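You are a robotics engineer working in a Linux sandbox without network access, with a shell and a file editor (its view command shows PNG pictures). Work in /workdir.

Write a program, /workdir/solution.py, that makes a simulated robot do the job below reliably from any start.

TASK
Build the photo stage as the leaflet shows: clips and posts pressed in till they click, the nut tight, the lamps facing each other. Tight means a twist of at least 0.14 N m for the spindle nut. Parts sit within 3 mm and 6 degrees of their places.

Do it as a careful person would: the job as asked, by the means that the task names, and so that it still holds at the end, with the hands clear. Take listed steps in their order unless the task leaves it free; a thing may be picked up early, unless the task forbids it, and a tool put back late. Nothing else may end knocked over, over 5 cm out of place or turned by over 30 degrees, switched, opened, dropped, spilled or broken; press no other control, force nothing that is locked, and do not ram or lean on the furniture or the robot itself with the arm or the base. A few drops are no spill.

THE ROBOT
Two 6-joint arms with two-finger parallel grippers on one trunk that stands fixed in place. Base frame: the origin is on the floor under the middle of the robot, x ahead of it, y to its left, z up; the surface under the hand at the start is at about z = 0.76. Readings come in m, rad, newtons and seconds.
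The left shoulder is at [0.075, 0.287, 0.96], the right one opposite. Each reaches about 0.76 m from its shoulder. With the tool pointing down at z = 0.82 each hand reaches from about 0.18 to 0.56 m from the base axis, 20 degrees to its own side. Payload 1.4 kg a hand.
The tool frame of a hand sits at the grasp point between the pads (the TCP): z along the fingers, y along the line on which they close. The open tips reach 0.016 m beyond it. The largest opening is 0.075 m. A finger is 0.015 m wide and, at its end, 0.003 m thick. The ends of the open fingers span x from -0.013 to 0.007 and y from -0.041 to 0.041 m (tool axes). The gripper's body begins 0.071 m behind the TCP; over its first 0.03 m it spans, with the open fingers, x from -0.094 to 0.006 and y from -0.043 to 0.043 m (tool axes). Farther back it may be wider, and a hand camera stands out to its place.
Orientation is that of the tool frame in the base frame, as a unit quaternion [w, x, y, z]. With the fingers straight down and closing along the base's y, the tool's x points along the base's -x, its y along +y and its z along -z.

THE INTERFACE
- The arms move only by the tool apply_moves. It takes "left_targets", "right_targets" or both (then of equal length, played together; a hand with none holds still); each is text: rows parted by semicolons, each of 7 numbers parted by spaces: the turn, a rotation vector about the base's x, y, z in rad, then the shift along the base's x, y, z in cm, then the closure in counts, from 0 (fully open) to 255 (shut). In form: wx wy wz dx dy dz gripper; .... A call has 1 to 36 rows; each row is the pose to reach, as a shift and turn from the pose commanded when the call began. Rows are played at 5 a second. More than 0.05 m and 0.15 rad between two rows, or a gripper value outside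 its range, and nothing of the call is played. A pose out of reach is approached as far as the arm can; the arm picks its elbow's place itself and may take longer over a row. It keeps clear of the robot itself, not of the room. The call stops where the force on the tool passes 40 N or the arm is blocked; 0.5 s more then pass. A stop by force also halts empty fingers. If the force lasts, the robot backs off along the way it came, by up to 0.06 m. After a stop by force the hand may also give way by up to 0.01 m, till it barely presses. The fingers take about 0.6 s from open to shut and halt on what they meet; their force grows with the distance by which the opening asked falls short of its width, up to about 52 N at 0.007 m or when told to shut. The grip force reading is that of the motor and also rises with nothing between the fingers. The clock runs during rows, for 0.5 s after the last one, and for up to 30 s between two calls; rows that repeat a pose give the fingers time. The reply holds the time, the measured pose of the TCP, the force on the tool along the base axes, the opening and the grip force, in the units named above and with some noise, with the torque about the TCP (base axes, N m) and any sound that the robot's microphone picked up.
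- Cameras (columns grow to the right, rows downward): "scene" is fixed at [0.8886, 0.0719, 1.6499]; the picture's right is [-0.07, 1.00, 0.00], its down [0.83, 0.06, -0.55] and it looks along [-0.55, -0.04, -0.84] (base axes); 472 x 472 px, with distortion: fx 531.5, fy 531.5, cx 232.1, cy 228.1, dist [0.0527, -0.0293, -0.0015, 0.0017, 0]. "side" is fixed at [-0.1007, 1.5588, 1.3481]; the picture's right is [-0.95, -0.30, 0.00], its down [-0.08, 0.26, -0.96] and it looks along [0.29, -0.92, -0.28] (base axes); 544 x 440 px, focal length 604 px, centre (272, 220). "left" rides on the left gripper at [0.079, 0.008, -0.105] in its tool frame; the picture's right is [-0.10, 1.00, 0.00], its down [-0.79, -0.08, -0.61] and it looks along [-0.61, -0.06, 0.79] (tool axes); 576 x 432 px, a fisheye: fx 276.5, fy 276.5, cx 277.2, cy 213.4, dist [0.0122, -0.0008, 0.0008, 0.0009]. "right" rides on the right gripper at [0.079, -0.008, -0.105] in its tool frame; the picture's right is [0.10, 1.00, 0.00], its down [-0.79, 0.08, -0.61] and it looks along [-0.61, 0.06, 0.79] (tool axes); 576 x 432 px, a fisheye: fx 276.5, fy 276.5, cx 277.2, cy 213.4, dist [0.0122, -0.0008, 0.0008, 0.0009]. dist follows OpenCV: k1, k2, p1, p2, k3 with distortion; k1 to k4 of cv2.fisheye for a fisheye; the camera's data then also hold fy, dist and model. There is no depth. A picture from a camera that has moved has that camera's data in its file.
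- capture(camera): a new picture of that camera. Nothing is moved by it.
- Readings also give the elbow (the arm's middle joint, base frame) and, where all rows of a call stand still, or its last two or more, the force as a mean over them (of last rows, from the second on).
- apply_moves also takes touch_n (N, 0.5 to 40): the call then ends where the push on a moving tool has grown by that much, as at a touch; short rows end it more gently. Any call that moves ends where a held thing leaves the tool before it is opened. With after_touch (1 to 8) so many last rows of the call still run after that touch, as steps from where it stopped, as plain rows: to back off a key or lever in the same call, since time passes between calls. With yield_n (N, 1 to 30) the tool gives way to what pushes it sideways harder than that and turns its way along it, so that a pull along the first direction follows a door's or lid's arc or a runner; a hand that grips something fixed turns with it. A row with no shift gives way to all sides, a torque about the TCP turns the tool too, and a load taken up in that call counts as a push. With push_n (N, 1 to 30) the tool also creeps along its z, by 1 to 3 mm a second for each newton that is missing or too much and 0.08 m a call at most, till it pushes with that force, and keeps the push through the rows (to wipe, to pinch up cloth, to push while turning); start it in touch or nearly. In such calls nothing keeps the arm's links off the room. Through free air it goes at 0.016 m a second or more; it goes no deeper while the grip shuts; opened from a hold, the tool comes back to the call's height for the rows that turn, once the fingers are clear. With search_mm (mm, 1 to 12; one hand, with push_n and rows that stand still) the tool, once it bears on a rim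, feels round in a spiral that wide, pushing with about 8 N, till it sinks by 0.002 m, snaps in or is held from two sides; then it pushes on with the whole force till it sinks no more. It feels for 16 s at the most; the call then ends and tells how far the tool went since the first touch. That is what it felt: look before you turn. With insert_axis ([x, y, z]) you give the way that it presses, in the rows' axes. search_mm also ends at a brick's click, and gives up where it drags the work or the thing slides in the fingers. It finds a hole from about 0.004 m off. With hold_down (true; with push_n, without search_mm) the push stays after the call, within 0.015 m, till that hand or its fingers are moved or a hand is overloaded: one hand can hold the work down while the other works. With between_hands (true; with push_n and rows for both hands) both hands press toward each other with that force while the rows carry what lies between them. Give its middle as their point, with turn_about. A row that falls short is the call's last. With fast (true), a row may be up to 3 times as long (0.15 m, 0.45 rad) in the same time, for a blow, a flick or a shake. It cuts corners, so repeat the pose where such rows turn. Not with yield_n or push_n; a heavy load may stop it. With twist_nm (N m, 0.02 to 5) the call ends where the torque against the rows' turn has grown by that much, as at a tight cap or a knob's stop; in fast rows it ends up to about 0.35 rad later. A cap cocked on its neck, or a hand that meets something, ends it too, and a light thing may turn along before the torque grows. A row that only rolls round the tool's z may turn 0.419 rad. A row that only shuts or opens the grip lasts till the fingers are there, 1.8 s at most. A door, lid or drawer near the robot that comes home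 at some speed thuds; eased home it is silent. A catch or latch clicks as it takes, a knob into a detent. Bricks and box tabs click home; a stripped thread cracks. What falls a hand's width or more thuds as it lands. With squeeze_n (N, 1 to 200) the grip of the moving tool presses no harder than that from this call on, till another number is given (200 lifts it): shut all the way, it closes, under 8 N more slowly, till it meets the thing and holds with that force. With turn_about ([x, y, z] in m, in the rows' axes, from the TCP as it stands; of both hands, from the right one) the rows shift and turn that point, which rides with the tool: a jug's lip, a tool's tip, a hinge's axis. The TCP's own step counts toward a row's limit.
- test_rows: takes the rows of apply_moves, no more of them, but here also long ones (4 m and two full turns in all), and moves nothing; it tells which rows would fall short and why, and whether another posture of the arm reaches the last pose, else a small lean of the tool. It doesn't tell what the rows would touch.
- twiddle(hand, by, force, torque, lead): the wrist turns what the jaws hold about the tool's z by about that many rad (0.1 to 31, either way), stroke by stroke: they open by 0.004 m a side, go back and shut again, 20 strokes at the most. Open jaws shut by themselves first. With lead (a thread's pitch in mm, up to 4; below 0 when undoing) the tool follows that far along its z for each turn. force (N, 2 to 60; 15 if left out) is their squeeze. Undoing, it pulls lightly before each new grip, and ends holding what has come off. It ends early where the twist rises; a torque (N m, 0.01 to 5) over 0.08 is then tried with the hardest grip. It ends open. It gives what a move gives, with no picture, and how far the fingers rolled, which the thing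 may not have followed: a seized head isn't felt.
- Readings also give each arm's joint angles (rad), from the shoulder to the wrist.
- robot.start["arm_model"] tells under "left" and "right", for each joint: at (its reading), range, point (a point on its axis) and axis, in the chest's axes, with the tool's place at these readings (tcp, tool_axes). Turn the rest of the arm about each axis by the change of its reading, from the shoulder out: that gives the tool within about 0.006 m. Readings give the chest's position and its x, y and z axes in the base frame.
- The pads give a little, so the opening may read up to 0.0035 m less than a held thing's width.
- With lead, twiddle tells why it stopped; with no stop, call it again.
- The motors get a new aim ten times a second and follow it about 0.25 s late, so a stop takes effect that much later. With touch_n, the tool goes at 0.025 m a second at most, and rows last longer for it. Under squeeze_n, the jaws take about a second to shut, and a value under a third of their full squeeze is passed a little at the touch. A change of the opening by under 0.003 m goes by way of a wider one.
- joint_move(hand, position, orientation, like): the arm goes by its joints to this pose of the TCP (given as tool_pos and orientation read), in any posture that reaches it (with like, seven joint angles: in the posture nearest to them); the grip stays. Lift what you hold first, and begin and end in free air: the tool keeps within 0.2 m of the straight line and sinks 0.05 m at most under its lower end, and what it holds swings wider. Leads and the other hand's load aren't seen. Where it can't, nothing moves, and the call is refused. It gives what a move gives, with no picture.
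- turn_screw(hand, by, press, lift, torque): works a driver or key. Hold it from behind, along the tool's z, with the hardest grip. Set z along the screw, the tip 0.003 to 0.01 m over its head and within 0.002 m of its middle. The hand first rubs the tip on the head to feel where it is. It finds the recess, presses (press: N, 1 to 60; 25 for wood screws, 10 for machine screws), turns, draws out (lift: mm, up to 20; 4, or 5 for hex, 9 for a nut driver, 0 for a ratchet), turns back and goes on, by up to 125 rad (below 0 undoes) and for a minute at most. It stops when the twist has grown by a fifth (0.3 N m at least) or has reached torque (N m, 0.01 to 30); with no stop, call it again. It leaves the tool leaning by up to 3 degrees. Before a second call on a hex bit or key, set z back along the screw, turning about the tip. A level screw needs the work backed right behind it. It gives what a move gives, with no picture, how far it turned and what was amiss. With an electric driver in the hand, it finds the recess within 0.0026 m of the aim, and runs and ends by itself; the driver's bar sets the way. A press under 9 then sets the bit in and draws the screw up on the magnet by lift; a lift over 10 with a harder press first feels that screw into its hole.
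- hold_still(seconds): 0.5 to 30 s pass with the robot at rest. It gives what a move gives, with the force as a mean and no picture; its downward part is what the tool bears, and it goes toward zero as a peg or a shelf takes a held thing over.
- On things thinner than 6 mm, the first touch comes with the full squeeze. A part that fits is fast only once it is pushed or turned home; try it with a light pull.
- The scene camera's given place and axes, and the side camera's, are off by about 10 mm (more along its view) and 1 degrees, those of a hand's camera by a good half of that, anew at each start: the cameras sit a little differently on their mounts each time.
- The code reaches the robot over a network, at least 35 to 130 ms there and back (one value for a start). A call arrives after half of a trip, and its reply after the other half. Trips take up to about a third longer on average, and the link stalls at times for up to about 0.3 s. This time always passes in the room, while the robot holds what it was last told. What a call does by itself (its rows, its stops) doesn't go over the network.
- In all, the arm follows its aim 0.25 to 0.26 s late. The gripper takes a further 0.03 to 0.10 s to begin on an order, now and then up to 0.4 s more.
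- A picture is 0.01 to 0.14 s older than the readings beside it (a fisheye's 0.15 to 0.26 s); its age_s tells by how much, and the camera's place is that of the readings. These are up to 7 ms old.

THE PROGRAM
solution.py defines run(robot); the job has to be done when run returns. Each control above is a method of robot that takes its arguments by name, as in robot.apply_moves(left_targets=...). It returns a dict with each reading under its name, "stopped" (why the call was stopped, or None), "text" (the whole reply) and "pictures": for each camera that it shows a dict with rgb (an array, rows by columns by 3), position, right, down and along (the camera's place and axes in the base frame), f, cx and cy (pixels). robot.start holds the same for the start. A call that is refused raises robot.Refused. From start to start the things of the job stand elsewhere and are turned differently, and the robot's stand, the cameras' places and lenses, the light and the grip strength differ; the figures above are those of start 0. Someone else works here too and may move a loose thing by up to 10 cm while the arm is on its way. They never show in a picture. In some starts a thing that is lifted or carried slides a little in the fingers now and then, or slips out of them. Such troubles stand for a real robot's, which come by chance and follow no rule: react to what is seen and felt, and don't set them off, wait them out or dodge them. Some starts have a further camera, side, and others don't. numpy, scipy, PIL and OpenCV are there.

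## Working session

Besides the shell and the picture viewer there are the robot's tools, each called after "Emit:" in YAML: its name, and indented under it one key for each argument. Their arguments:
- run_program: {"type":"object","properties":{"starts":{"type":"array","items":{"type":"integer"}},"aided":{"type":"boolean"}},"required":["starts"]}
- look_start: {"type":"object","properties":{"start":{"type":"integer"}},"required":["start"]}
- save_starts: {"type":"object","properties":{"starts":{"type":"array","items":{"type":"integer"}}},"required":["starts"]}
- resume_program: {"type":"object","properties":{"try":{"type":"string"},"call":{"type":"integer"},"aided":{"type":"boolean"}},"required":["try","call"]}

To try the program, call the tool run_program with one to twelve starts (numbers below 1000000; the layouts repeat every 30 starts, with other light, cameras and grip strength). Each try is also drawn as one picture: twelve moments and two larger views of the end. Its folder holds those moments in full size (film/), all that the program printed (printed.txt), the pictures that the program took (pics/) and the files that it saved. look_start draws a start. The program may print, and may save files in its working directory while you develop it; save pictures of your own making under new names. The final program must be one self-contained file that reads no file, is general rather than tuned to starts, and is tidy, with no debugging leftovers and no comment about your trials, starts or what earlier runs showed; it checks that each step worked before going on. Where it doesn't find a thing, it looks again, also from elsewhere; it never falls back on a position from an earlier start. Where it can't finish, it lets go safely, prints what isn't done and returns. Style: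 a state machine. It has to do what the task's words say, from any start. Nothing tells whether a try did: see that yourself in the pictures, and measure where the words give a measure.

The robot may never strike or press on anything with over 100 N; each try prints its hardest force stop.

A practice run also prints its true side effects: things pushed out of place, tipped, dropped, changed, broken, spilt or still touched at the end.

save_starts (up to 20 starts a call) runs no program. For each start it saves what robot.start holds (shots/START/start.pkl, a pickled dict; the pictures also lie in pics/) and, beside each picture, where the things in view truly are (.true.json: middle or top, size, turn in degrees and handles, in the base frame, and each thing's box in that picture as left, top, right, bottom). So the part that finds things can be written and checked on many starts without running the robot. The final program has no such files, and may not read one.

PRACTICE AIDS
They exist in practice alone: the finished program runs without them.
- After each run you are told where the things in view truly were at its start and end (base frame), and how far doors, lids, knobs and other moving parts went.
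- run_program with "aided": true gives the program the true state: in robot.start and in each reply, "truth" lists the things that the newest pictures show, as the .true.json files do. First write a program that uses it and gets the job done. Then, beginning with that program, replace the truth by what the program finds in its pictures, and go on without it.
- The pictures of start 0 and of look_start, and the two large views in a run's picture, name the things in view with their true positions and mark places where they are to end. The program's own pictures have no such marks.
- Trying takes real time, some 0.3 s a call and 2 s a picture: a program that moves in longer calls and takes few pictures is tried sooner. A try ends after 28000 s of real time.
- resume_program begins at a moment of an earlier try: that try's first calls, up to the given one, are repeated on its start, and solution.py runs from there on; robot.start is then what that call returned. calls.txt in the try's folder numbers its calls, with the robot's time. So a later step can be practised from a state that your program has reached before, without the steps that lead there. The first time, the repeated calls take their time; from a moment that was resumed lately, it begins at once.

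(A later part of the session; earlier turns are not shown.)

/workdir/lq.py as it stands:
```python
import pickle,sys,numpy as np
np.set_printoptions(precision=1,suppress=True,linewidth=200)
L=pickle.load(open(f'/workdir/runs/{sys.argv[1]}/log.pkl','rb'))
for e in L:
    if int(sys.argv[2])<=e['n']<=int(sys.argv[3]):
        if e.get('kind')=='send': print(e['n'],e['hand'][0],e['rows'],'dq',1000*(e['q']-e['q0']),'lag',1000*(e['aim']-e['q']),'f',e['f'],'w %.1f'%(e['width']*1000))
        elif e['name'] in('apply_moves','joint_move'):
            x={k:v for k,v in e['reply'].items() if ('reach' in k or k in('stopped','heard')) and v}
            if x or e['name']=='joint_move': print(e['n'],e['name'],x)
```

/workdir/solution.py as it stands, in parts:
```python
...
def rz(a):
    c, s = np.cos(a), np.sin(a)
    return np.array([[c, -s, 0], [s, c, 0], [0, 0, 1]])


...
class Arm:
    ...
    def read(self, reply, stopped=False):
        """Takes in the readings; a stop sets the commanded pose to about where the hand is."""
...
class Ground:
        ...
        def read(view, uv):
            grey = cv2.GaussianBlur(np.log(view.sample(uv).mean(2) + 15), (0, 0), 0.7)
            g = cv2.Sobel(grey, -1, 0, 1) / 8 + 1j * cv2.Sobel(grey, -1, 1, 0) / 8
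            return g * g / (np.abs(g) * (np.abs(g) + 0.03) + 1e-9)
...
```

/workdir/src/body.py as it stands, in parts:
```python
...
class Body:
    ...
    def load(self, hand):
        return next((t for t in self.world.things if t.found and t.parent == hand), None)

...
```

```bash
cd /workdir && python lq.py 012_start5 664 760 | cut -c1-150; python - <<'E'
import pickle,numpy as np
L=pickle.load(open('/workdir/runs/012_start5/log.pkl','rb'))
for e in L:
    if e['name']=='apply_moves' and e['n'] in(666,690,755): print({k:v for k,v in e['reply'].items() if 'joint' in k or 'pos' in k or 'elbow' in k})
E
ls runs/012_start5/film; grep "look" runs/012_start5/trace.txt | awk '$1>660 && $1<900'
```

```text
664 r 4 dq [   2.6   86.7 -131.5  111.3   21.9   -4.1] lag [  8.2  22.1 -17.3  19.1  16.5 -16. ] f [-2.7, -5.0, -0.5] w 12.9
665 l 27 dq [ -495.4   118.7   950.3  -834.3 -1086.8 -1318.1] lag [ -8.9  16.8   9.  -32.2 -15.8  -4.8] f [-0.9, 0.8, 1.6] w 75.1
666 r 2 dq [ -0.7  -0.  -17.4  11.5   0.    2. ] lag [ 4.9 -8.2 15.7  0.8 13.4 11.7] f [1.1, 2.0, 0.8] w 12.9
667 r 1 dq [ 0.1 -0.3  0.7 -0.2  0.  -0. ] lag [ 4.8 -7.9 15.   1.  13.4 11.7] f [0.5, 0.5, 0.6] w 12.9
669 l 1 dq [-0.2 -0.   0.1  0.1 -0.1  0. ] lag [ -6.6  14.4   8.6 -25.3 -16.1  -4.8] f [-0.4, 0.8, 0.7] w 75.1
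671 r 2 dq [ 0.2 -0.6  1.8  2.1  0.1 -0.2] lag [ 4.  -7.7 -3.4 10.2 13.3 13.9] f [-1.9, -2.6, -0.6] w 12.9
672 r 7 dq [ 0.5  0.5 -2.9  1.8  0.2 13.9] lag [ 3.7 -8.7  1.3 21.8 13.2 17.1] f [2.0, 2.7, 0.4] w 12.9
673 r 1 dq [-0.5 -0.2  1.4  5.6  1.6  0.2] lag [ 4.7 -8.1 -3.   6.8 11.8 13.1] f [-0.8, -1.0, 0.2] w 12.9
674 r 7 dq [ 0.4 -0.7 -1.4  6.9  0.1  0.1] lag [ 3.8 -7.6 -0.2 10.2 13.3 13.2] f [-0.7, -0.8, -0.2] w 12.9
675 r 1 dq [-0.4 -0.7  0.6  5.6  1.8 -0. ] lag [ 4.5 -7.5 -2.2  5.2 11.6 13.3] f [-1.6, -2.5, -2.0] w 12.9
676 r 7 dq [  0.6   1.2   4.7 -16.6   0.3  11.6] lag [ 3.6 -9.5 -6.3 19.6 13.1 15.1] f [0.8, -0.3, -1.3] w 12.9
677 r 1 dq [ 0.2  0.1  0.1  0.1  0.  -0. ] lag [ 4.  -8.3 -1.8 10.6 13.4 12.7] f [-1.6, -1.7, -0.7] w 12.9
678 r 7 dq [  0.1   0.5  -1.7   0.2 -12.8 -42.9] lag [ 4.  -8.7  0.  17.1 16.7 15.7] f [0.5, 1.2, 0.0] w 12.9
679 r 1 dq [ 0.  -0.8 -2.1  7.4  0.1 -0.2] lag [ 4.2 -7.5  0.4  2.8 13.  12.4] f [-1.3, -1.2, -1.3] w 12.9
680 r 7 dq [ 0.3  0.2 -1.2 -8.4 -0.6  3.5] lag [ 3.9 -8.5 -0.5 19.8 13.6 18.8] f [0.1, 0.8, -0.9] w 12.9
681 r 1 dq [-0.1  0.2 -9.2 14.6 -0.1  2. ] lag [ 4.3 -8.4  7.6 -4.2 13.2 10.6] f [-0.3, -1.4, -0.8] w 12.9
682 r 7 dq [ 0.7 -0.2 -0.3 -1.2  0.4 -5. ] lag [ 3.4 -8.  -1.4 13.9 12.6 20.4] f [0.3, -0.8, -1.3] w 12.9
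683 r 1 dq [ 0.4  0.1 -1.4  8.7 -0.1 -0.2] lag [ 3.8 -8.4 -0.2  0.6 13.2 13.4] f [-0.3, 0.5, -0.3] w 12.9
684 r 7 dq [ -0.2   0.   -0.2 -10.2  -3.1   0.1] lag [ 4.3 -8.3 -1.5 15.4 16.  13.2] f [1.0, 3.1, -0.3] w 12.9
685 r 1 dq [ 0.1 -1.3  3.5  1.5  0.3  1. ] lag [ 4.1 -7.  -5.1  7.4 12.3 12.2] f [-1.8, -2.7, -0.8] w 12.9
686 r 7 dq [  0.    0.7 -10.3  10.4   1.9   3.7] lag [ 4.1 -9.   8.7  0.4 10.7 18.4] f [0.2, -0.7, -0.4] w 12.9
687 r 1 dq [ 0.6 -0.7  1.4  1.7 -1.7  0.1] lag [ 3.5 -7.6 -3.   5.6 14.3 13.1] f [-0.8, -2.9, -1.2] w 12.9
688 r 7 dq [ -0.    0.4  -1.6 -13.7   1.9  12.2] lag [ 4.2 -8.6  0.  16.3 10.7 17.5] f [0.9, 1.2, -0.9] w 12.9
689 r 1 dq [ 0.  -0.5  2.   5.3 -0.  -0.2] lag [ 4.1 -7.8 -3.6  2.1 12.7 13.3] f [-3.0, -2.9, -1.9] w 12.9
690 r 12 dq [ 1.3 40.8  3.4 -0.1  0.9 -1.9] lag [ 2.8 33.2 -7.   2.2 11.7 15.2] f [-2.7, -4.7, 1.0] w 12.9
691 r 12 dq [-1.1 -2.5  5.2 -5.8 -1.5 -2.8] lag [  1.4  13.1  33.9 -19.7   1.7   2.5] f [-0.7, -0.6, 4.1] w 12.9
692 r 12 dq [ -1.2  -2.9  10.5 -17.4  -3.7 -12.1] lag [ 1.4 27.5 36.2  3.   4.4 12. ] f [2.1, 1.4, 5.8] w 12.9
693 r 2 dq [ 1.8 -2.  -1.8  0.4 -1.1 -0.1] lag [ 2.4 -6.3  0.2  7.1 13.7 13.3] f [-1.7, -3.0, 0.5] w 12.9
694 r 9 dq [ -0.6 -19.5  -4.    4.8  -0.3   1.2] lag [  3.  -53.3   4.2   2.2  14.   12. ] f [1.0, 0.5, -0.7] w 12.9
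695 r 2 dq [ 0.8  0.9  2.6 -1.1  0.5 -0.3] lag [ 3.3 -9.2 -4.2  8.6 12.2 13.5] f [0.1, 0.1, -0.6] w 12.9
696 r 7 dq [ 0.2 -0.1  3.8 10.4  0.9 14.5] lag [ 4.  -8.1 -5.4  8.  11.7 16.6] f [-1.3, -1.7, -0.6] w 12.9
697 r 1 dq [ 0.6  0.9 -2.2  1.8 -0.1 -0.1] lag [ 3.6 -9.2  0.6  4.2 12.7 12.9] f [0.0, 0.4, -1.3] w 12.9
698 r 7 dq [ 0.4 -1.   1.9 -2.1  2.1  8.9] lag [ 3.8 -7.3 -3.5  5.3 10.5 15.7] f [-2.1, -2.7, -2.5] w 12.9
699 r 1 dq [ 0.1  0.8 -2.1  1.9  0.  -0. ] lag [ 4.1 -9.1  0.5  3.4 12.6 12.4] f [-1.7, -2.1, -1.4] w 12.9
700 r 7 dq [ -0.   -0.5  -8.9   3.  -16.9 -61.2] lag [ 4.2 -7.8  7.3  1.7 15.3 15.9] f [-1.1, -2.7, -1.4] w 12.9
701 r 1 dq [-0.1  0.1 -6.4  7.8 -0.2 -1.7] lag [ 4.3 -8.4  4.8 -2.5 12.3 13.8] f [-1.1, -0.6, -0.6] w 12.9
702 r 7 dq [ 0.3  0.4 -3.9 -7.1  0.2 -0.1] lag [ 3.8 -8.6  2.3 12.1 12.  12.2] f [1.0, 1.5, -0.3] w 12.9
703 r 1 dq [-0.2 -0.1 -8.9  8.3 -0.   0.1] lag [ 4.4 -8.1  7.3 -2.9 12.2 12. ] f [0.3, 0.1, -0.6] w 12.9
704 r 1 dq [ 0.1 -0.1  0.1 -0.9  0.1 -0. ] lag [ 4.3 -8.   7.2 -2.  12.1 12.1] f [1.2, 1.6, -1.0] w 12.9
706 l 1 dq [-0.  -0.   0.1  0.1 -0.   0. ] lag [ -1.4  10.    3.5 -20.6 -13.7  -4.8] f [0.3, 0.2, 1.8] w 75.1
708 r 2 dq [ 0.  -1.1  1.7 -0.3  0.  -0. ] lag [ 4.1 -7.1 -3.3  5.7 12.2 12.1] f [-0.5, -0.4, -0.4] w 12.9
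709 r 7 dq [  0.5   0.6  -1.8 -16.2   0.3  21.2] lag [ 3.7 -8.8  0.2 13.  11.9 17.1] f [-0.9, 0.5, 0.1] w 12.9
710 r 1 dq [  0.4   0.5 -10.   10.4  -0.6   0.1] lag [ 3.8 -8.8  8.3 -5.  12.8 12. ] f [0.6, 0.4, 0.1] w 12.9
711 r 7 dq [  0.5  -1.1  -2.4   3.6 -17.6 -54.1] lag [ 3.7 -7.1  0.8  1.8 17.  16.9] f [1.1, 1.0, -0.5] w 12.9
712 r 1 dq [-0.3 -0.1  0.   0.1  1.7  0.1] lag [ 4.5 -8.2 -1.7  5.3 10.5 12.1] f [0.9, 0.7, 0.7] w 12.9
713 r 7 dq [  0.4   0.    0.1   0.1  -8.8 -28.1] lag [ 3.8 -8.3 -1.8  5.3 17.3 17.4] f [-1.8, -2.0, -1.8] w 12.9
714 r 1 dq [ 0.1  0.5 -1.6  0.3  0.  -0. ] lag [ 4.  -8.7 -0.1  5.1 12.2 12.3] f [0.3, -0.7, -0.9] w 12.9
715 r 7 dq [ 0.3 -0.1 -0.  -0.  -0.   8.9] lag [ 3.9 -8.2 -1.6  5.4 12.3 14.5] f [-0.7, -1.1, -1.3] w 12.9
716 r 1 dq [ 0.3 -0.1 -0.1 -0.   0.   0.3] lag [ 3.9 -8.2 -1.6  5.4 12.2 11.4] f [-1.3, -1.3, -0.3] w 12.9
717 r 7 dq [ 0.   0.1 -0.3  1.6  0.2  1.1] lag [ 4.2 -8.3 -1.4  3.8 12.1 17.9] f [-2.3, -2.5, -2.0] w 12.9
718 r 1 dq [ 0.1 -0.2 -0.2 -0.1 -0.1  0. ] lag [ 4.1 -8.1 -1.5  5.5 12.4 12. ] f [-1.3, -1.1, -1.1] w 12.9
719 r 7 dq [  0.1   0.3 -24.   11.9  -4.9 -19. ] lag [ 4.1 -8.5 22.3 -6.5 16.4 17.4] f [0.0, 0.7, 0.3] w 12.9
720 r 1 dq [ -0.3  -0.1 -13.3   9.1  -0.2   0.2] lag [ 4.4 -8.2 11.7 -3.7 12.3 11.9] f [1.4, 1.8, -0.2] w 12.9
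721 r 7 dq [  1.   -2.6 -14.6  10.6  17.   65.4] lag [ 3.2 -5.7 12.9 -5.2 19.  19.4] f [-2.8, -3.0, -1.0] w 12.9
722 r 1 dq [-0.3  0.  -2.1  2.8  1.7  0. ] lag [ 4.4 -8.3  0.5  2.6 10.9 12.6] f [-1.6, -1.9, -1.9] w 12.9
723 r 7 dq [  0.1   1.2  -4.6   1.7  -7.  -30.7] lag [ 4.1 -9.5  3.   3.7 12.7 13.9] f [1.7, 1.5, 0.5] w 12.9
724 r 1 dq [ 0.  -1.8  4.1 -2.   0.1 -0. ] lag [ 4.2 -6.5 -5.7  7.5 11.4 11.9] f [-0.5, -1.4, -0.7] w 12.9
725 r 7 dq [ 0.4  0.  -0.  -0.1  0.3 15.8] lag [ 3.7 -8.3 -1.6  5.6 11.3 17. ] f [-0.2, -3.4, -1.0] w 12.9
726 r 1 dq [ 0.3  1.1 -2.6  1.7  0.  -0.1] lag [ 3.9 -9.4  1.   3.7 11.5 12. ] f [-1.3, -0.2, 0.0] w 12.9
727 r 18 dq [ 1.7 77.5 -8.4  7.5  1.9  0. ] lag [ 2.2 30.3  9.4 -3.8  9.6 12. ] f [-1.8, -4.3, 2.1] w 12.9
728 r 12 dq [-1.4 -4.4  4.9 -2.9 -3.8 -4.9] lag [  1.6  -7.8  36.9 -24.5   4.6   4.6] f [-0.1, -0.2, 2.1] w 12.9
729 r 12 dq [  1.4  -3.1   8.8  -0.2 -12.4 -10.8] lag [ -1.2   5.1  40.5 -16.8  14.4  10.5] f [2.1, 3.5, 6.6] w 12.9
730 r 2 dq [ -0.   -4.3 -23.3   4.9   1.9   1.9] lag [ 4.2 -4.1 21.6  0.4  9.7 10.1] f [-2.1, -3.9, -0.2] w 12.9
731 r 5 dq [ -0.6  -0.8 -15.1  20.8  -2.   -0. ] lag [  4.8 -53.7  36.8 -20.3  11.7  10.1] f [2.6, 4.7, 0.0] w 12.9
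732 r 4 dq [-11.5  37.9 -83.8  38.3  61.5  79.9] lag [-10.9  29.6 -23.4  18.1  19.3  19.3] f [-4.4, -4.5, -1.4] w 12.9
733 r 2 dq [  3.5  38.6 -46.4  33.5  -0.1   4. ] lag [  0.6 -46.9  44.7 -27.5  12.1   8.3] f [-0.1, -0.4, -0.9] w 12.9
734 r 7 dq [-8.2  3.9 -7.3 10.5  0.3  0. ] lag [  4.9 -12.3   5.6   0.8  11.7  12.3] f [2.0, 1.6, 0.4] w 12.9
735 r 1 dq [-0.4 -5.5 -9.   3.4  0.  -0. ] lag [ 4.2 -2.9  7.4  1.9 12.  12.3] f [-0.7, -2.4, -0.9] w 12.9
736 r 7 dq [ -0.3   8.6 -22.9  12.6   1.5 -10.9] lag [  4.1 -17.   21.3  -6.7  10.5  14. ] f [1.3, 1.6, 1.0] w 12.9
737 r 1 dq [ 0.  -3.9  8.5 -4.   0.1 -0. ] lag [  3.7  -4.4 -10.2   9.3  11.8  11.7] f [-1.2, -2.5, -2.0] w 12.9
738 r 7 dq [  0.    1.6 -27.9   2.4  -0.1   4. ] lag [ 3.8 -9.9 26.3  3.  12.  15.8] f [0.4, 0.6, -0.6] w 12.9
739 r 1 dq [  0.2  -5.2 -21.7   8.9  -1.6  -0.1] lag [ 3.6 -3.1 20.1 -3.5 13.5 11.6] f [-1.1, -1.7, -0.1] w 12.9
740 r 7 dq [ -0.3   0.7 -17.6  17.1   1.6  -3.9] lag [ 4.1 -9.1 15.9  5.7 10.4 16.2] f [-0.2, -1.9, 0.1] w 12.9
741 r 1 dq [  0.6   3.3 -23.4  10.9  -1.8  -0.2] lag [  3.2 -11.6  21.8  -5.5  13.8  11.8] f [0.4, -1.3, -0.6] w 12.9
742 r 7 dq [ -0.5  11.2 -27.4  26.1   1.8   2.2] lag [  4.3 -19.5  34.6  -8.8  10.1  19.3] f [-0.6, -1.6, 0.3] w 12.9
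743 r 1 dq [  0.3 -13.4  61.2 -14.2   0.2   0.1] lag [  3.5   5.1 -26.6  19.6  11.8  12.1] f [0.7, -0.5, -0.8] w 12.9
744 r 7 dq [ -0.2   5.4 -41.8   3.   -0.1   8.9] lag [  4.  -13.7  40.1 -15.6  12.   14. ] f [-0.7, -0.7, 0.0] w 12.9
745 r 1 dq [  0.4   8.  -17.4  12.3  -0.1   0.2] lag [  3.4 -16.3  32.5  -6.9  12.   11.3] f [-0.3, -0.8, -0.4] w 12.9
746 r 7 dq [  0.8 -10.8  27.5  -8.3  -0.1  -0.3] lag [ 3.   2.5  5.  12.6 12.1 11.8] f [1.1, 0.9, 0.8] w 12.9
747 r 1 dq [ -0.2  13.3 -31.5  18.8  -0.3   0.1] lag [  4.  -21.6  36.5 -13.4  12.2  11.5] f [-0.5, -1.4, 0.4] w 12.9
748 r 7 dq [ 0.4  1.  -3.5  9.1  0.3  0.1] lag [  3.4  -9.3  40.  -13.1  11.7  11.5] f [-0.5, -0.6, 0.2] w 12.9
749 r 1 dq [ -0.2 -16.4  39.7 -18.2   1.8   0.1] lag [ 4.   8.1  0.3 23.5 10.2 11.4] f [0.4, 0.9, 0.0] w 12.9
750 r 7 dq [  0.6   1.5  -8.1 -18.7  -3.3   4.8] lag [ 3.2 -9.8  8.4  4.8 15.3 20.2] f [0.2, 0.2, -0.3] w 12.9
751 r 1 dq [ 0.1  0.  -0.1 -0.1  0.  -0. ] lag [ 3.7 -8.3  8.4  5.5 11.9 12.4] f [0.0, 0.2, 0.2] w 12.9
752 r 18 dq [ 1.7 69.9  1.3 -3.3  3.4  0.2] lag [ 2.  35.5  7.1  8.8  8.5 12.2] f [0.1, -1.1, 4.1] w 12.9
753 r 12 dq [-1.5 -9.6 12.5 -5.4 -3.8 -7. ] lag [  1.7 -40.2  61.1 -39.9   3.5   6.8] f [1.5, 1.6, 2.3] w 12.9
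754 r 12 dq [ -1.8 -12.7  24.2  -1.7  -3.   -5.3] lag [  2.  -22.4  54.4 -33.5   2.7   5.3] f [0.4, 1.7, 0.5] w 12.9
755 r 2 dq [  2.6  20.1 -91.4  33.1  -0.2   0.4] lag [  1.2 -28.4  89.7 -27.8  12.2  12. ] f [0.0, -0.7, -0.2] w 12.9
756 r 4 dq [-1.1 50.5 -9.4 -5.3  3.3 -0.1] lag [  2.2 -19.1  99.1 -22.5   8.9  12. ] f [-0.1, -0.1, 1.4] w 12.8
757 r 4 dq [  -5.7 -159.7  220.9 -115.5    4.7   11.8] lag [ -4.1 -50.5  41.2 -33.5  14.7  12.1] f [2.2, 4.0, 0.6] w 12.8
758 r 2 dq [  3.9  -3.3  28.2 -10.2   0.4  -0.1] lag [ -0.1  -5.4 -29.3  15.3  11.6  12.5] f [-0.3, -0.4, -0.9] w 12.8
759 r 7 dq [  2.6  -2.  -24.5  14.   -0.2  12.1] lag [ 1.1 -6.6 23.5 -8.9 23.5 16.6] f [-1.8, -2.8, -1.0] w 12.9
760 r 1 dq [ -0.3   5.4 -50.3  22.8   0.2  -0.1] lag [  4.1 -14.   49.3 -17.7  13.2  12.4] f [0.7, 1.7, -0.1] w 12.9
{'left_tool_pos': [0.2815, 0.2093, 0.8465], 'left_joint angles': [-0.141, -0.033, 0.0, 2.651, 0.379, 0.534, -1.395], 'left_elbow': [0.0711, 0.3012, 1.2204], 'right_tool_pos': [0.3894, 0.1694, 0.8718], 'right_joint angles': [0.977, 1.045, 0.0, 0.716, 0.897, 1.667, 0.11], 'right_elbow': [0.1985, -0.0908, 1.0927], "right joints allow a turn about the tool's z of": [1.92, -2.094], 'chest position': [-0.0001, 0.0, 0.9598]}
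{'left_tool_pos': [0.2799, 0.208, 0.8456], 'left_joint angles': [-0.136, -0.03, 0.0, 2.655, 0.375, 0.532, -1.395], 'left_elbow': [0.0709, 0.3031, 1.2234], 'right_tool_pos': [0.3848, 0.165, 0.8532], 'right_joint angles': [0.983, 1.084, 0.0, 0.703, 0.918, 1.676, 0.112], 'right_elbow': [0.197, -0.0884, 1.0838], "right joints allow a turn about the tool's z of": [1.92, -2.094], 'chest position': [-0.0001, 0.0, 0.9598]}
{'left_tool_pos': [0.2791, 0.2067, 0.8445], 'left_joint angles': [-0.134, -0.024, 0.0, 2.658, 0.368, 0.529, -1.395], 'left_elbow': [0.0724, 0.3015, 1.2242], 'right_tool_pos': [0.394, 0.1725, 0.8689], 'right_joint angles': [0.976, 1.269, 0.0, 0.279, 1.154, 1.67, 0.12], 'right_elbow': [0.2129, -0.0752, 1.0389], "right joints allow a turn about the tool's z of": [1.92, -2.094], 'chest position': [-0.0001, 0.0, 0.9598]}
00_0s.png
01_53s.png
02_114s.png
03_258s.png
04_399s.png
05_615s.png
06_894s.png
07_1108s.png
08_1366s.png
09_1772s.png
10_2179s.png
11_2602s.png
663 1368     look right pic 68
668 1382     look right pic 69
670 1383     look left pic 70
705 1437     look right pic 71
707 1438     look left pic 72
843 1648     look right pic 73
845 1649     look left pic 74
```

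```bash
cd /workdir && sed -n 60,198p src/kin.py; cat src/plan.py
```

```text
def apply(T, pts):
    return np.asarray(pts, float) @ T[:3, :3].T + T[:3, 3]


def shifted(T, d):
    return pose(T[:3, :3], T[:3, 3] + d)


def unit(v):
    v = np.asarray(v, float)
    return v / (np.linalg.norm(v, axis=-1, keepdims=True) + 1e-12)


def wrap(a, period=2 * np.pi):
    return (a + period / 2) % period - period / 2


def gap(A, B):
    """Distance and angle between two poses."""
    return np.linalg.norm(A[:3, 3] - B[:3, 3]), np.linalg.norm(rotvec(A[:3, :3] @ B[:3, :3].T))


def nudged(T, e):
    """A pose turned about its own origin by e[:3] and shifted by e[3:]."""
    return pose(rot(e[:3]) @ T[:3, :3], T[:3, 3] + e[3:])


def offset(A, B):
    """The nudge that takes pose B to pose A."""
    return np.r_[rotvec(A[:3, :3] @ B[:3, :3].T), A[:3, 3] - B[:3, 3]]


def spread(tilt, turn, level, height):
    """A covariance of nudges from standard deviations in degrees and mm."""
    return np.diag(np.r_[np.radians([tilt, tilt, turn]), np.array([level, level, height]) / 1000] ** 2)


def about(cov, lever):
    """A covariance of nudges about some point, as seen at another that lies by the lever from it."""
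    A = np.eye(6)
    A[3:, :3] = np.cross(np.eye(3), lever).T
    return A @ cov @ A.T


def heading_of(T):
    return np.arctan2(T[1, 0], T[0, 0])


def between(A, B, s):
    return pose(rot(s * rotvec(B[:3, :3] @ A[:3, :3].T)) @ A[:3, :3], (1 - s) * A[:3, 3] + s * B[:3, 3])


# ---------------------------------------------------------------- arm kinematics
# Joint angles are kept as turns about the base's own axes, the same for both arms:
# shoulder yaw, three pitches, wrist swing, wrist roll.

UPPER, FORE, FORE_RISE = 0.264, np.hypot(0.245, 0.06), np.arctan2(0.06, 0.245)
WRIST_DROP, TCP_AT = 0.074, np.array([0.044, 0.0, 0.1663])
Q_LOW = np.array([-2.5, -1.53, 0.035, -1.535, -1.535, -2.059])
Q_HIGH = np.array([2.5, 2.05, 3.05, 1.535, 1.535, 2.059])


def shoulder(hand):
    return np.array([0.06, 0.3 * SIDE[hand], 0.96])


def joints_of(hand, read):
    s = SIDE[hand]
    return np.array([-s * read[0], read[1], read[3], read[4], s * (read[5] - np.pi / 2), s * read[6]])


def chain(hand, q):
    """Points on the joint axes, the axes and the tool pose."""
    R1 = rz(q[0])
    p1 = shoulder(hand)
    p2 = p1 + 0.02 * R1[:, 0]
    p3 = p2 + R1 @ ry(q[1]) @ [0, 0, UPPER]
    p4 = p3 + R1 @ ry(q[1] + q[2] - np.pi / 2 - FORE_RISE) @ [FORE, 0, 0]
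    R4 = R1 @ ry(q[1] + q[2] + q[3] - np.pi)
    p5 = p4 - WRIST_DROP * R4[:, 2]
    R5 = R4 @ rx(q[4])
    R = R5 @ rz(q[5]) @ DOWN
    points = np.array([p1, p2, p3, p4, p5, p5])
    axes = np.array([UP, R1[:, 1], R1[:, 1], R1[:, 1], R4[:, 0], R5[:, 2]])
    return points, axes, pose(R, p5 + R @ TCP_AT)


def forward(hand, q):
    return chain(hand, q)[2]


def jacobian(hand, q, at=None):
    """Turn and shift of the tool (or of a point that rides with it) for each joint."""
    points, axes, T = chain(hand, q)
    return np.vstack([axes.T, np.cross(axes, (T[:3, 3] if at is None else at) - points).T])


def weight_torque(hand, q):
    """Roughly what the links' weight does to each joint, in N m."""
    P, axes, T = chain(hand, q)
    links = [(1, 1.2, (P[1] + P[2]) / 2), (2, 1.0, (P[2] + P[3]) / 2), (3, 0.45, (P[3] + P[4]) / 2),
             (5, 1.0, apply(T, [-0.035, 0, -0.1]))]
    return sum(9.81 * mass * (np.arange(6) <= last) * (axes * np.cross(UP, centre - P)).sum(1)
               for last, mass, centre in links)


def inverse(hand, T):
    """Joint angles for a tool pose, or None where the arm is too short."""
    w = T[:3, 3] - T[:3, :3] @ TCP_AT - shoulder(hand)
    yaw = np.arctan2(w[1], w[0])
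    M = rz(-yaw) @ T[:3, :3] @ DOWN
    swing = -np.arcsin(np.clip(M[1, 2], -1, 1))
    pitch, roll = np.arctan2(M[0, 2], M[2, 2]), np.arctan2(M[1, 0], M[1, 1])
    r = np.hypot(w[0], w[1]) + WRIST_DROP * np.sin(pitch) - 0.02
    z = w[2] + WRIST_DROP * np.cos(pitch)
    c = (r * r + z * z - UPPER ** 2 - FORE ** 2) / (2 * UPPER * FORE)
    if abs(c) > 1:
        return None
    bend = np.arccos(c)
    q2 = np.arctan2(r, z) - np.arctan2(FORE * np.sin(bend), UPPER + FORE * c)
    q3 = bend + FORE_RISE
    return np.array([yaw, q2, q3, wrap(pitch + np.pi - q2 - q3), swing, roll])


def leeway(q):
    """How far (rad) the arm is from its joint ends, from being stretched out, and from folding its hand onto it."""
    if q is None:
        return -1.0
    return min((q - Q_LOW).min(), (Q_HIGH - q).min(), 0.5 * (q[2] - FORE_RISE - 0.15), 1.255 + 0.3 * q[2] - q[3])


def read_pose(reply, hand):
    w, x, y, z = reply[hand + '_orientation']
    return pose(Rotation.from_quat([x, y, z, w]).as_matrix(), reply[hand + '_tool_pos'])


def tool_pose(p, heading, lean):
    """Fingers down with their back to the heading, then leant out along it."""
    return pose(rz(heading) @ ry(-lean) @ DOWN, p)


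# ---------------------------------------------------------------- choosing grasps

SIDE_GAP = 0.007
LIFT = 0.045
Option = collections.namedtuple('Option', 'cost hand grasp pose')
Plan = collections.namedtuple('Plan', 'take way then')


class Grasp:
    """A pose of the tool on a part, the point between the pads, and the part's width there.
    A flat grasp reaches down to what the part lies on; a rough one only serves to shift it."""

    def __init__(self, T, point, width, cost=0.0, flat=False, rough=False):
        self.T, self.point, self.width, self.cost, self.flat, self.rough = T, point, width, cost, flat, rough
        self.opening = min(OPENING, width + 2 * SIDE_GAP - 0.004 * rough)

    def turned(self, turn):
        return Grasp(turn @ self.T, apply(turn, self.point), self.width, self.cost, self.flat, self.rough)


def hand_gap(hand, T, width, P):
    """How far some points are from a hand at the pose T."""
    P = apply(inv(T), P)
    return min(s.depth(P).min() for s in finger_solids(round(width * 1000)))


def hand_points(hand, T, width):
    balls = hand_balls(hand, round(width * 1000))
    return apply(T, balls[balls[:, 3] == 0, :3])


@functools.lru_cache(None)
def grasps_of(name):
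    kind, grasps = KINDS[name], []
    for hold in kind.holds:
        frame = {'x': rz(np.pi / 2), 'y': np.eye(3), 'z': rx(np.pi / 2)}[hold.axis]
        flips = (0, np.pi) if len(kind.turns) == 1 or hold.axis == 'z' else (0,)
        for lean, flip in itertools.product(np.radians(np.arange(-180, 180, 6) + 2), flips):
            R = frame @ rz(flip) @ ry(-lean) @ DOWN
            T = pose(R, hold.point - hold.depth * R[:, 2])
            if hold.floor is not None:
                if abs(lean) > 0.85:
                    continue
                T[2, 3] += hold.floor - apply(T, [(-0.006, 0, 0.016), (0.0063, 0, 0.016)])[:, 2].min()
            P = hand_points('left', T, hold.width + 0.002)
            palm = finger_solids(0)[2].depth(apply(inv(T), kind.skin)).min()
            if palm > 0.01 and min(s.depth(P).min() for s in kind.solids if s.thick) > 0:
                grasps.append(Grasp(T, apply(T, hold.depth * UP), hold.width, hold.cost, hold.floor is not None))
    return grasps


def rough_grasps(kind, P):
    """Grasps from all sides on a part that lies at P, whichever way its faces look."""
    points, grasps = apply(P, kind.skin), []
    middle, low, top = apply(P, kind.middle), points[:, 2].min(), points[:, 2].max()
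    for heading in np.radians(np.arange(0, 360, 8)):
        across = rz(heading)[:, 1]
        reach = (points - middle) @ across
        skew = np.arccos(np.abs(across @ P[:3, :3]).max())
        for lean, sunk in itertools.product(np.radians([-20, 0, 15, 27, 35, 39, 43, 47, 51]), (0.017, 0.011, 0.007)):
            point = np.r_[(middle + across * (reach.max() + reach.min()) / 2)[:2], max(top - sunk, low + 0.003) + 0.002]
            grasps.append(Grasp(inv(P) @ backed(tool_pose(point, heading, lean), 0.012), apply(inv(P), point),
                                np.ptp(reach), 2 * skew + 60 * (0.017 - sunk), rough=True))
    return grasps


def pokes_of(kind):
    """Poses in which the fingertips press on a part's top: shut, or one on each side of a clip's slot."""
    pokes, top = [], kind.skin[:, 2].max() * UP
    frames = [(np.eye(3), 0.0)] if kind.round else [(np.eye(3), 0.011), (rz(np.pi / 2), 0.0)]
    for (frame, width), lean in itertools.product(frames, np.radians(np.arange(-16, 50, 6))):
        R = frame @ ry(-lean) @ DOWN
        tip = np.array([np.clip(-R[2, 0] / 0.17, -1, 1) * 0.006, 0, 0.016])
        pokes.append(Grasp(pose(R, top - R @ tip), top, width))
    return pokes


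def hands_gap(giver, A, a, taker, B, b):
    """The gap between two hands with these poses and openings."""
    if balls_gap(*(moved(T, balls[balls[:, 3] > 0]) for T, balls in
                   ((A, hand_balls(giver, 0)), (B, hand_balls(taker, 0))))) < 0.006:
        return 0.0
    return min(hand_gap(giver, A, a, hand_points(taker, B, b)), hand_gap(taker, B, b, hand_points(giver, A, a)))


def backed(T, d):
    return T @ pose(None, -d * UP)


class Planner:
    """Finds how to bring a thing to a pose: straight, by way of the board, or from hand to hand.
    A whim above zero shakes up the costs, so that other grasps get their turn."""

    def __init__(self, world, thing, board, whim=0):
        self.world, self.thing, self.board, self.kind = world, thing, board, thing.kind
        self.whim, self.chance = min(0.4 * whim, 1.0), np.random.default_rng(whim)
        self.rooms = {hand: Room(world, hand, but=[thing], other=False) for hand in HANDS}
        self.held, self.easy = thing.parent in HANDS, whim > 1
        self.stances = {}

    def effort(self, hand, grasp, P, rise, slack):
        T = P @ grasp.T
        if T[2, 2] > 0.2:
            return np.inf
        least = leeway(self.world.joints_for(hand, T, False))
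        if least >= slack:
            least = min(least, 0.03 + leeway(self.world.joints_for(hand, shifted(T, rise * UP), False)))
        return np.inf if least < slack else 4 * max(0, 0.25 - least) + (1 + T[2, 2])

    def squeeze(self, hand, grasp, P, rise, need):
        """A cost for how little room an open hand has on its way down to a grasp."""
        least = 0.008
        for h in (0.006 if self.held and grasp.flat else 0.0025, 0.02, rise):
            T = shifted(P @ grasp.T, h * UP)
            gap_here = self.rooms[hand].clearance(self.world.joints_for(hand, T, False), grasp.opening, T, 0.008)
            if gap_here < need:
                return np.inf
            least = min(least, gap_here + 0.004 * (grasp.flat and h < 0.01))
        return 100 * (0.008 - least)

    def best(self, hand, grasp, goals, rise, bound=np.inf, easy=False):
        """The cheapest of some (cost, pose) goals for one grasp, or None."""
        slack, need = (0.0, 0.0005) if easy or self.easy else (0.03, 0.002)
        found = None
        efforts = [(cost + self.effort(hand, grasp, P, rise, slack), i) for i, (cost, P) in enumerate(goals)]
        for cost, i in sorted(efforts):
            if cost >= bound:
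                break
            cost += self.squeeze(hand, grasp, goals[i][1], rise, need)
            if cost < bound:
                bound, found = cost, Option(cost, hand, grasp, goals[i][1])
        return found

    def options(self, goals, rise, grasps=None):
        """All grasps that serve at one of the goals, the cheapest first."""
        found = [self.best(hand, grasp, goals, rise) for hand in HANDS for grasp in grasps or grasps_of(self.thing.name)]
        found = [o._replace(cost=o.cost + o.grasp.cost + self.whim * self.chance.uniform(0, 2)) for o in found if o]
        return sorted(found, key=lambda o: o.cost)

    def alike(self, P, cost=0.0):
        return [(cost, P @ turn) for turn in self.kind.turns]

    def straight(self, starts, goals, rise, suits=None):
        """The cheapest pair of a start and one of the goals with the same grasp, or None."""
        bound, found = np.inf, None
        for start in starts:
            if start.cost >= bound:
                continue
            some = goals if suits is None else [goal for goal in goals if suits(start, goal[1])]
            end = self.best(start.hand, start.grasp, some, rise, bound - start.cost, self.held)
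            if end:
                bound, found = start.cost + end.cost, (start, end)
        return found

    def spots(self, count=5):
        """Free places on the board, within reach of both hands where that can be."""
        B, size = self.world.pose(self.board), self.kind.size
        room = self.rooms['left']
        places = apply(B, [(x, y, 0) for x in np.arange(-0.135, 0.14, 0.015) for y in np.arange(-0.29, 0.3, 0.015)])
        inside = (np.abs(apply(inv(B), places)[:, :2]) < np.array([0.155, 0.315]) - size).all(1)
        free = np.min([s.depth(apply(into, places + 0.005 * UP)) for s, into in room.solids
                       if s is not self.board.solids[0]], axis=0) - size
        far = np.max([np.abs(np.linalg.norm((places - shoulder(h))[:, :2], axis=1) - 0.36) for h in HANDS], axis=0)
        costs = 6 * far + 25 * np.maximum(0.04 - free, 0) + self.whim * self.chance.uniform(0, 1, len(far))
        costs[~inside | (free < 0.008)] = np.inf
        chosen = []
        for i in np.argsort(costs):
            if costs[i] < np.inf and len(chosen) < count and all(np.linalg.norm(places[i] - p) > 0.05 for p in chosen):
                chosen.append(places[i])
        return chosen

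    def layings(self, rest):
        """Poses in which the thing could be put down in one way of lying."""
        upright = abs(rest[2, 2]) > 0.9
        yaws = np.arange(0, 2 * np.pi / (len(self.kind.turns) if upright else 1) - 0.01, np.pi / 9)
        return [pose(rz(yaw), spot) @ rest for spot in self.spots() for yaw in yaws]

    def stops(self, rest, ends):
        """Where the thing could be put down so that one of the ending grasps can take it from there."""
        goals = []
        for P in self.layings(rest):
            bound = np.inf
            for end in ends[:30]:
                again = self.best(end.hand, end.grasp, self.alike(P), LIFT, bound - end.cost)
                bound = end.cost + again.cost if again else bound
            goals += self.alike(P, bound) if bound < np.inf else []
        return goals

    def handy(self, rest):
        """Places to put the thing down at where no end is in sight yet, with costs left to chance."""
        rng = np.random.default_rng(int(1e6 * abs(self.world.pose(self.thing)[0, 3])))
        return [goal for P in self.layings(rest) for goal in self.alike(P, rng.uniform(0, 2) - rest[2, 2])]

    def meeting(self, start, taker, grasp):
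        """Where in the air the thing could be while both hands hold it."""
        giver, world = start.hand, self.world
        if giver not in self.stances:
            rng, self.stances[giver] = np.random.default_rng(0), []
            for _ in range(2500):
                T = tool_pose(rng.uniform((0.3, -0.1, 0.95), (0.48, 0.1, 1.1)),
                              -SIDE[giver] * rng.uniform(-0.6, 2.2), rng.uniform(-0.3, 1.9))
                T[:3, :3] = T[:3, :3] @ rz(rng.uniform(-1.8, 1.8))
                qs = [world.joints_for(giver, backed(T, d), False) for d in (0, 0.04)]
                if min(map(leeway, qs)) > 0.12:
                    self.stances[giver].append((min(map(leeway, qs)), qs[0], T))
        found, across = [], inv(start.grasp.T) @ grasp.T
        for least, q, T in self.stances[giver]:
            other = world.joints_for(taker, T @ across, False)
            if leeway(other) > 0.1:
                least = min(least, leeway(other), leeway(world.joints_for(taker, backed(T @ across, 0.05), False)))
                found += [(min(least, 0.35) - 0.3 * T[2, 3], len(found), q, T, other)] if least > 0.1 else []
        for _, _, q, T, other in sorted(found, reverse=True)[:25]:
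            room, P = self.rooms[giver], T @ inv(start.grasp.T)
            mine, theirs = room.balls(giver, q, T, 0.02), room.balls(taker, other, T @ across, 0.02)
            if (min(arms_gap(mine[-12:], theirs), arms_gap(theirs[-12:], mine)) > 0.02
                    and apply(P, self.kind.skin)[:, 2].min() > 0.92 and room.clearance(q, 0.02, T) > 0.025
                    and self.rooms[taker].clearance(other, 0.02, T @ across) > 0.025):
                return P
        return None

    def through_air(self, starts, ends):
        need = 0.002 if self.held else 0.004
        pairs = []
        for start, turn in itertools.product(starts, self.kind.turns[::2 if self.kind.round else 1]):
            for end in ends:
                along = start.grasp.T[:3, 2] @ turn[:3, :3] @ end.grasp.T[:3, 2]
                if end.hand != start.hand and along < 0.35:
                    pairs.append((start.cost + end.cost + max(along, -0.4), len(pairs), start, end, turn))
        searches = 0
        for _, _, start, end, turn in sorted(pairs)[:6000]:
            a, b = start.grasp, end.grasp.turned(turn)
            if all(hands_gap(start.hand, backed(a.T, da), wa, end.hand, backed(b.T, db), wb) > need for da, wa, db, wb in
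                   ((0, a.width, 0, b.opening), (0, a.opening, 0, b.width), (0, a.width, 0.012, b.opening),
                    (0.012, a.opening, 0, b.width))):
                P, searches = self.meeting(start, end.hand, b), searches + 1
                if P is not None:
                    return start, Option(end.cost, end.hand, b, P)
                if searches > 120:
                    break
        return None

    def starts(self, grasp=None):
        now = self.world.pose(self.thing)
        return [Option(0.0, self.thing.parent, grasp, now)] if self.held else self.options(self.alike(now), LIFT)

    def direct(self, starts, goal, step):
        """The grasp and the turn with which the thing goes straight to its seat; a nut needs room to turn on."""
        def spins(start, P):
            return all(leeway(self.world.joints_for(start.hand, P @ pose(rz(-a)) @ start.grasp.T, False)) > 0.08
                       for a in (0.5, 1.0, 1.5))

        return self.straight([start for start in starts if not start.grasp.rough], self.alike(goal), step.rise,
                             spins if step.fix == 'screw' else None)

    def plan(self, goal, step, grasp=None):
        """The next grasp and what to do with it; grasp is the present one where the thing is held."""
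        now, starts = self.world.pose(self.thing), self.starts(grasp)
        found = self.direct(starts, goal, step)
        if found:
            return Plan(found[0], 'seat', found[1])
        ends = self.options(self.alike(goal), step.rise)
        if not ends:
            raise Trouble('the place of the %s is out of reach' % step.title)
        rests = sorted(self.kind.rests, key=lambda rest: (rest[2, 2] < 0.9, -rest[2, :3] @ now[2, :3]))[:2]
        stops = functools.lru_cache(None)(lambda i: self.stops(rests[i], ends))
        for i in range(len(rests)):
            found = starts and self.straight(starts, stops(i), LIFT)
            if found:
                return Plan(found[0], 'board', found[1])
        if rests and not self.held:
            starts = starts + self.options([(1.0, now)], LIFT, rough_grasps(self.kind, now))
        if rests and (not self.held or grasp.rough):
            lying = min((rest @ turn for rest in self.kind.rests for turn in self.kind.turns),
                        key=lambda rest: -rest[2, :3] @ now[2, :3])
            found = self.straight(starts[:20], self.stops(lying, ends) or self.handy(lying), LIFT)
            if found:
                return Plan(found[0], 'board', found[1])
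        starts = [start for start in starts if not start.grasp.rough]
        found = self.through_air(starts, ends)
        if found:
            return Plan(found[0], 'air', found[1])
        found = self.straight(starts[:12], [goal for rest in self.kind.rests for goal in self.handy(rest)], LIFT)
        if found:
            return Plan(found[0], 'board', found[1])
        if self.held:
            return Plan(None, 'aside', None)
        raise Trouble('no way to bring the %s to its place' % step.title)
```

```bash
cd /workdir && cat > st.py <<'E'
import pickle,sys,glob,numpy as np
np.set_printoptions(precision=1,suppress=True,linewidth=200)
R=[]
for f in sorted(glob.glob('/workdir/runs/01[12]_start*/log.pkl')):
    L=pickle.load(open(f,'rb')); prev=None
    for e in L:
        if e.get('kind')=='send':
            if prev is not None and prev['rows']==7 and e['rows']==1 and prev['hand']==e['hand'] and e['n']==prev['n']+1:
                R.append(np.r_[e['q'],np.abs(e['q']-e['q0'])*1000])
            prev=e
R=np.array(R)
for a,b in zip((0,.6,.7,.8,.9,1,1.1,1.2,1.4,1.7,2,2.4),(.6,.7,.8,.9,1,1.1,1.2,1.4,1.7,2,2.4,3.2)):
    m=(R[:,2]>=a)&(R[:,2]<b)
    if m.any(): print(a,b,m.sum(),'median',np.median(R[m,6:],0),'p90',np.percentile(R[m,6:],90,axis=0))
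E
python st.py; sed -n 60,170p src/world.py
```

```text
0 0.6 53 median [ 0.2  5.8 21.7 12.3  0.3  0.1] p90 [ 0.5 21.8 66.1 30.   1.8  1.8]
0.6 0.7 36 median [0.2 0.4 0.9 1.1 0.1 0.1] p90 [0.4 1.9 8.6 9.6 1.3 0.3]
0.7 0.8 41 median [0.2 0.4 1.4 1.6 0.1 0.1] p90 [0.6 1.4 5.3 7.4 1.8 1.7]
0.8 0.9 147 median [0.2 0.4 1.  0.9 0.1 0.1] p90 [0.5 1.4 3.8 5.8 1.6 1.7]
0.9 1 243 median [0.1 0.2 0.5 0.4 0.1 0.1] p90 [0.5 1.  2.4 3.9 0.9 1.8]
1 1.1 198 median [0.1 0.1 0.3 0.3 0.1 0.1] p90 [0.5 0.8 1.7 2.  1.1 1.6]
1.1 1.2 47 median [0.2 0.2 0.2 0.4 0.1 0.1] p90 [0.5 0.6 1.3 2.9 1.3 0.6]
1.2 1.4 157 median [0.1 0.1 0.1 0.2 0.1 0.1] p90 [0.5 0.5 0.5 1.6 0.4 1.7]
1.4 1.7 163 median [0.2 0.1 0.1 0.2 0.1 0.1] p90 [0.8 0.6 1.  2.  1.7 1.9]
1.7 2 47 median [0.2 0.1 0.1 0.1 0.1 0.1] p90 [0.7 0.3 0.4 1.8 0.5 1.9]
2 2.4 17 median [0.1 0.  0.  0.  0.1 0. ] p90 [0.6 0.1 0.1 0.8 0.6 1.9]
        angles = arm.q + x[OFFSETS] + x[GIVE] * arm.load + x[PLAY] * arm.play
        return nudged(self.foot(hand, x) @ forward(hand, angles), x[REST])

    def rough_tool(self, hand, q):
        x = self.errors[hand]
        return self.foot(hand, x) @ forward(hand, q + x[OFFSETS])

    def joints_for(self, hand, T, exact=True):
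        """The readings at which a tool truly has the pose T, or None."""
        x = self.errors[hand]
        angles = inverse(hand, inv(self.foot(hand, x)) @ nudged(T, -x[REST]))
        if angles is None:
            return None
        q = angles - x[OFFSETS]
        return q - x[GIVE] * weight_torque(hand, q) - x[PLAY] * self.arms[hand].play if exact else q

    def pose(self, who, e=None):
        """Pose in the room of a hand or a thing; e is added to the state."""
        if who is None:
            return np.eye(4)
        if who in HANDS:
            return self.tool(who, 0 if e is None else e[self.k[who]])
        return self.pose(who.parent, e) @ (who.T if e is None else nudged(who.T, e[who.k]))

    def mount(self, hand, e=None):
        return nudged(MOUNTS[hand], self.errors[hand][MOUNT] + (0 if e is None else e[self.k[hand][MOUNT]]))

    def camera(self, hand, e=None):
        return self.pose(hand, e) @ self.mount(hand, e)

    def states_of(self, who):
        return [] if who is None else list(self.k[who]) if who in HANDS else list(who.k) + self.states_of(who.parent)

    def slopes(self, function, *whom):
        """How a pose, given as a function of the state, moves with the states of hands and things."""
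        H, T = np.zeros((6, len(self.P))), function(None)
        for k in set(sum((self.states_of(who) for who in whom), [])):
            e = np.zeros(len(self.P))
            e[k] = 1e-5
            H[:, k] = offset(function(e), T) / 1e-5
        return H

    def sight(self, hand, thing):
        """How a thing would seem to move before a hand's camera with the states."""
        cam = self.camera(hand)
        return self.slopes(lambda e: cam @ inv(self.camera(hand, e)) @ self.pose(thing, e), hand, thing)

    def age(self):
        """Lets each arm's rest error fade with the way that the arm has gone."""
        for hand, arm in self.arms.items():
            keep, k = np.exp(-np.linalg.norm(arm.q - self.seen_at[hand]) / 0.6), self.k[hand][REST]
            self.errors[hand][REST] *= keep
            self.P[k] *= keep
            self.P[:, k] *= keep
            self.P[k, k] += (1 - keep ** 2) * ARM_SPREAD[REST] ** 2
            self.seen_at[hand] = arm.q

    def learn(self, H, info, pull, noise):
        """Takes in a measurement of H times the state, given by its information and its pull."""
        damp = np.linalg.inv(np.eye(len(info)) + info @ noise)
        info, pull = damp @ info, damp @ pull
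        cross = self.P @ H.T
        gain = cross @ np.linalg.inv(np.eye(len(info)) + info @ H @ cross)
        e = gain @ pull
        self.P -= gain @ info @ cross.T
        self.P = (self.P + self.P.T) / 2
        for hand in HANDS:
            self.errors[hand] += e[self.k[hand]]
        for thing in self.things:
            thing.T = nudged(thing.T, e[thing.k])

    def bodies(self, but=None):
        """All that could hide a thing from a camera."""
        hands = [(finger_solids(round(arm.width * 1000)), self.pose(hand)) for hand, arm in self.arms.items()]
        return hands + [(t.solids, self.pose(t)) for t in self.things if t.found and t is not but]

    def match(self, view, thing, start=None, search=True, move=None):
        """Fits a thing's outline to a picture near where it is thought to be; move is a spread that it may have gone by."""
        H = self.sight(view.hand, thing)
        cov = 2 * H @ self.P @ H.T + spread(0.3, 0.3, 0.4, 0.4)
        if move is not None:
            cov += H[:, thing.k] @ move @ H[:, thing.k].T
        match = fit(view, self.camera(view.hand), thing.solids, self.pose(thing), cov, self.bodies(thing),
                    start, search)
        match.H = H
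        return match

    def believe(self, view, thing, match):
        """Takes in a match; blur makes a thing's size, and so its distance, the less sure the smaller it is."""
        ray = match.T[:3, 3] - self.camera(view.hand)[:3, 3]
        pixels = np.ptp(match.line.at(match.T)[0], axis=0).max() / 2 + 1
        noise = np.diag(np.r_[[0.1 / pixels] * 3, [0.1 * np.linalg.norm(ray) / view.f[0]] * 3] ** 2)
        noise[3:, 3:] += np.outer(ray, ray) * (0.25 / pixels) ** 2
        self.learn(match.H, match.info, match.pull, noise)

    def note_height(self, thing, host, miss):
        """Takes in that a held thing, by its touch, is higher over its host than thought."""
        H = self.slopes(lambda e: inv(self.pose(host, e)) @ self.pose(thing, e), thing, host)[5:]
        info = np.array([[1 / 0.001 ** 2]])
        self.learn(H, info, info[0] * miss, np.zeros((1, 1)))

    def check_mount(self, view):
        """Learns how a camera sits from the open fingers in its picture."""
        hand = view.hand
        cam = self.mount(hand)
        H = self.slopes(lambda e: cam @ inv(self.mount(hand, e)), hand)
        match = fit(view, cam, self.arms[hand].width, np.eye(4), 2 * H @ self.P @ H.T + spread(0.1, 0.1, 0.3, 0.3),
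                    outline=FingerOutline)
        if match.quality > 0.8:
            self.learn(H, match.info, match.pull, spread(0.05, 0.05, 0.1, 0.1))
        return match.quality > 0.8
```

```bash
cd /workdir && cat > st.py <<'E'
import pickle,sys,glob,re,numpy as np
np.set_printoptions(precision=1,suppress=True,linewidth=200)
import solution as S
for f in sorted(glob.glob('/workdir/runs/012_start*/log.pkl')):
    L=pickle.load(open(f,'rb')); T=open(f.replace('log.pkl','trace.txt')).read().split('\n')
    sends={e['n']:e for e in L if e.get('kind')=='send'}
    T=[t for t in T if re.search(r'\] (aim_at|dip|enter|start_thread) ',t)]
    print(f[-16:-8])
    for a,b,c in zip(T,T[1:],T[2:]):
        if 'aim_at' in a and ' dip ' in b:
            e=sends[int(b.split()[0])]; aside=eval(re.search(r',(\([-0-9.,]*\)),',a).group(1))
            mm=np.array(re.search(r'mm \[([^\]]*)\]',b).group(1).split(),float); R=S.rz(e['q'][0])[:2,:2]
            name=re.search(r'aim_at \(([a-z ]*),',a).group(1)
            print('  %-14s'%name,e['hand'][0],'q2 %.2f'%e['q'][2],'left %.1f'%(1000*float(re.search(r'-> ([-0-9.e]*)',a).group(1))),aside,'land',mm,'rad/tan',R.T@(mm[:2]-aside),'dq',1000*(e['q']-e['q0']),'IN' if '-> True' in c else 'no')
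E
./py st.py
```

```text
Traceback (most recent call last):
  File "/workdir/st.py", line 3, in <module>
    import solution as S
  File "/workdir/solution.py", line 8, in <module>
    from scipy.spatial import ConvexHull
  File "scipy/spatial/_ckdtree.pyx", line 11, in init scipy.spatial._ckdtree
  File "/workdir/nt.py", line 3, in <module>
    L=pickle.load(open(f'/workdir/runs/{sys.argv[1]}/log.pkl','rb'))
                                        ~~~~~~~~^^^
IndexError: list index out of range
```

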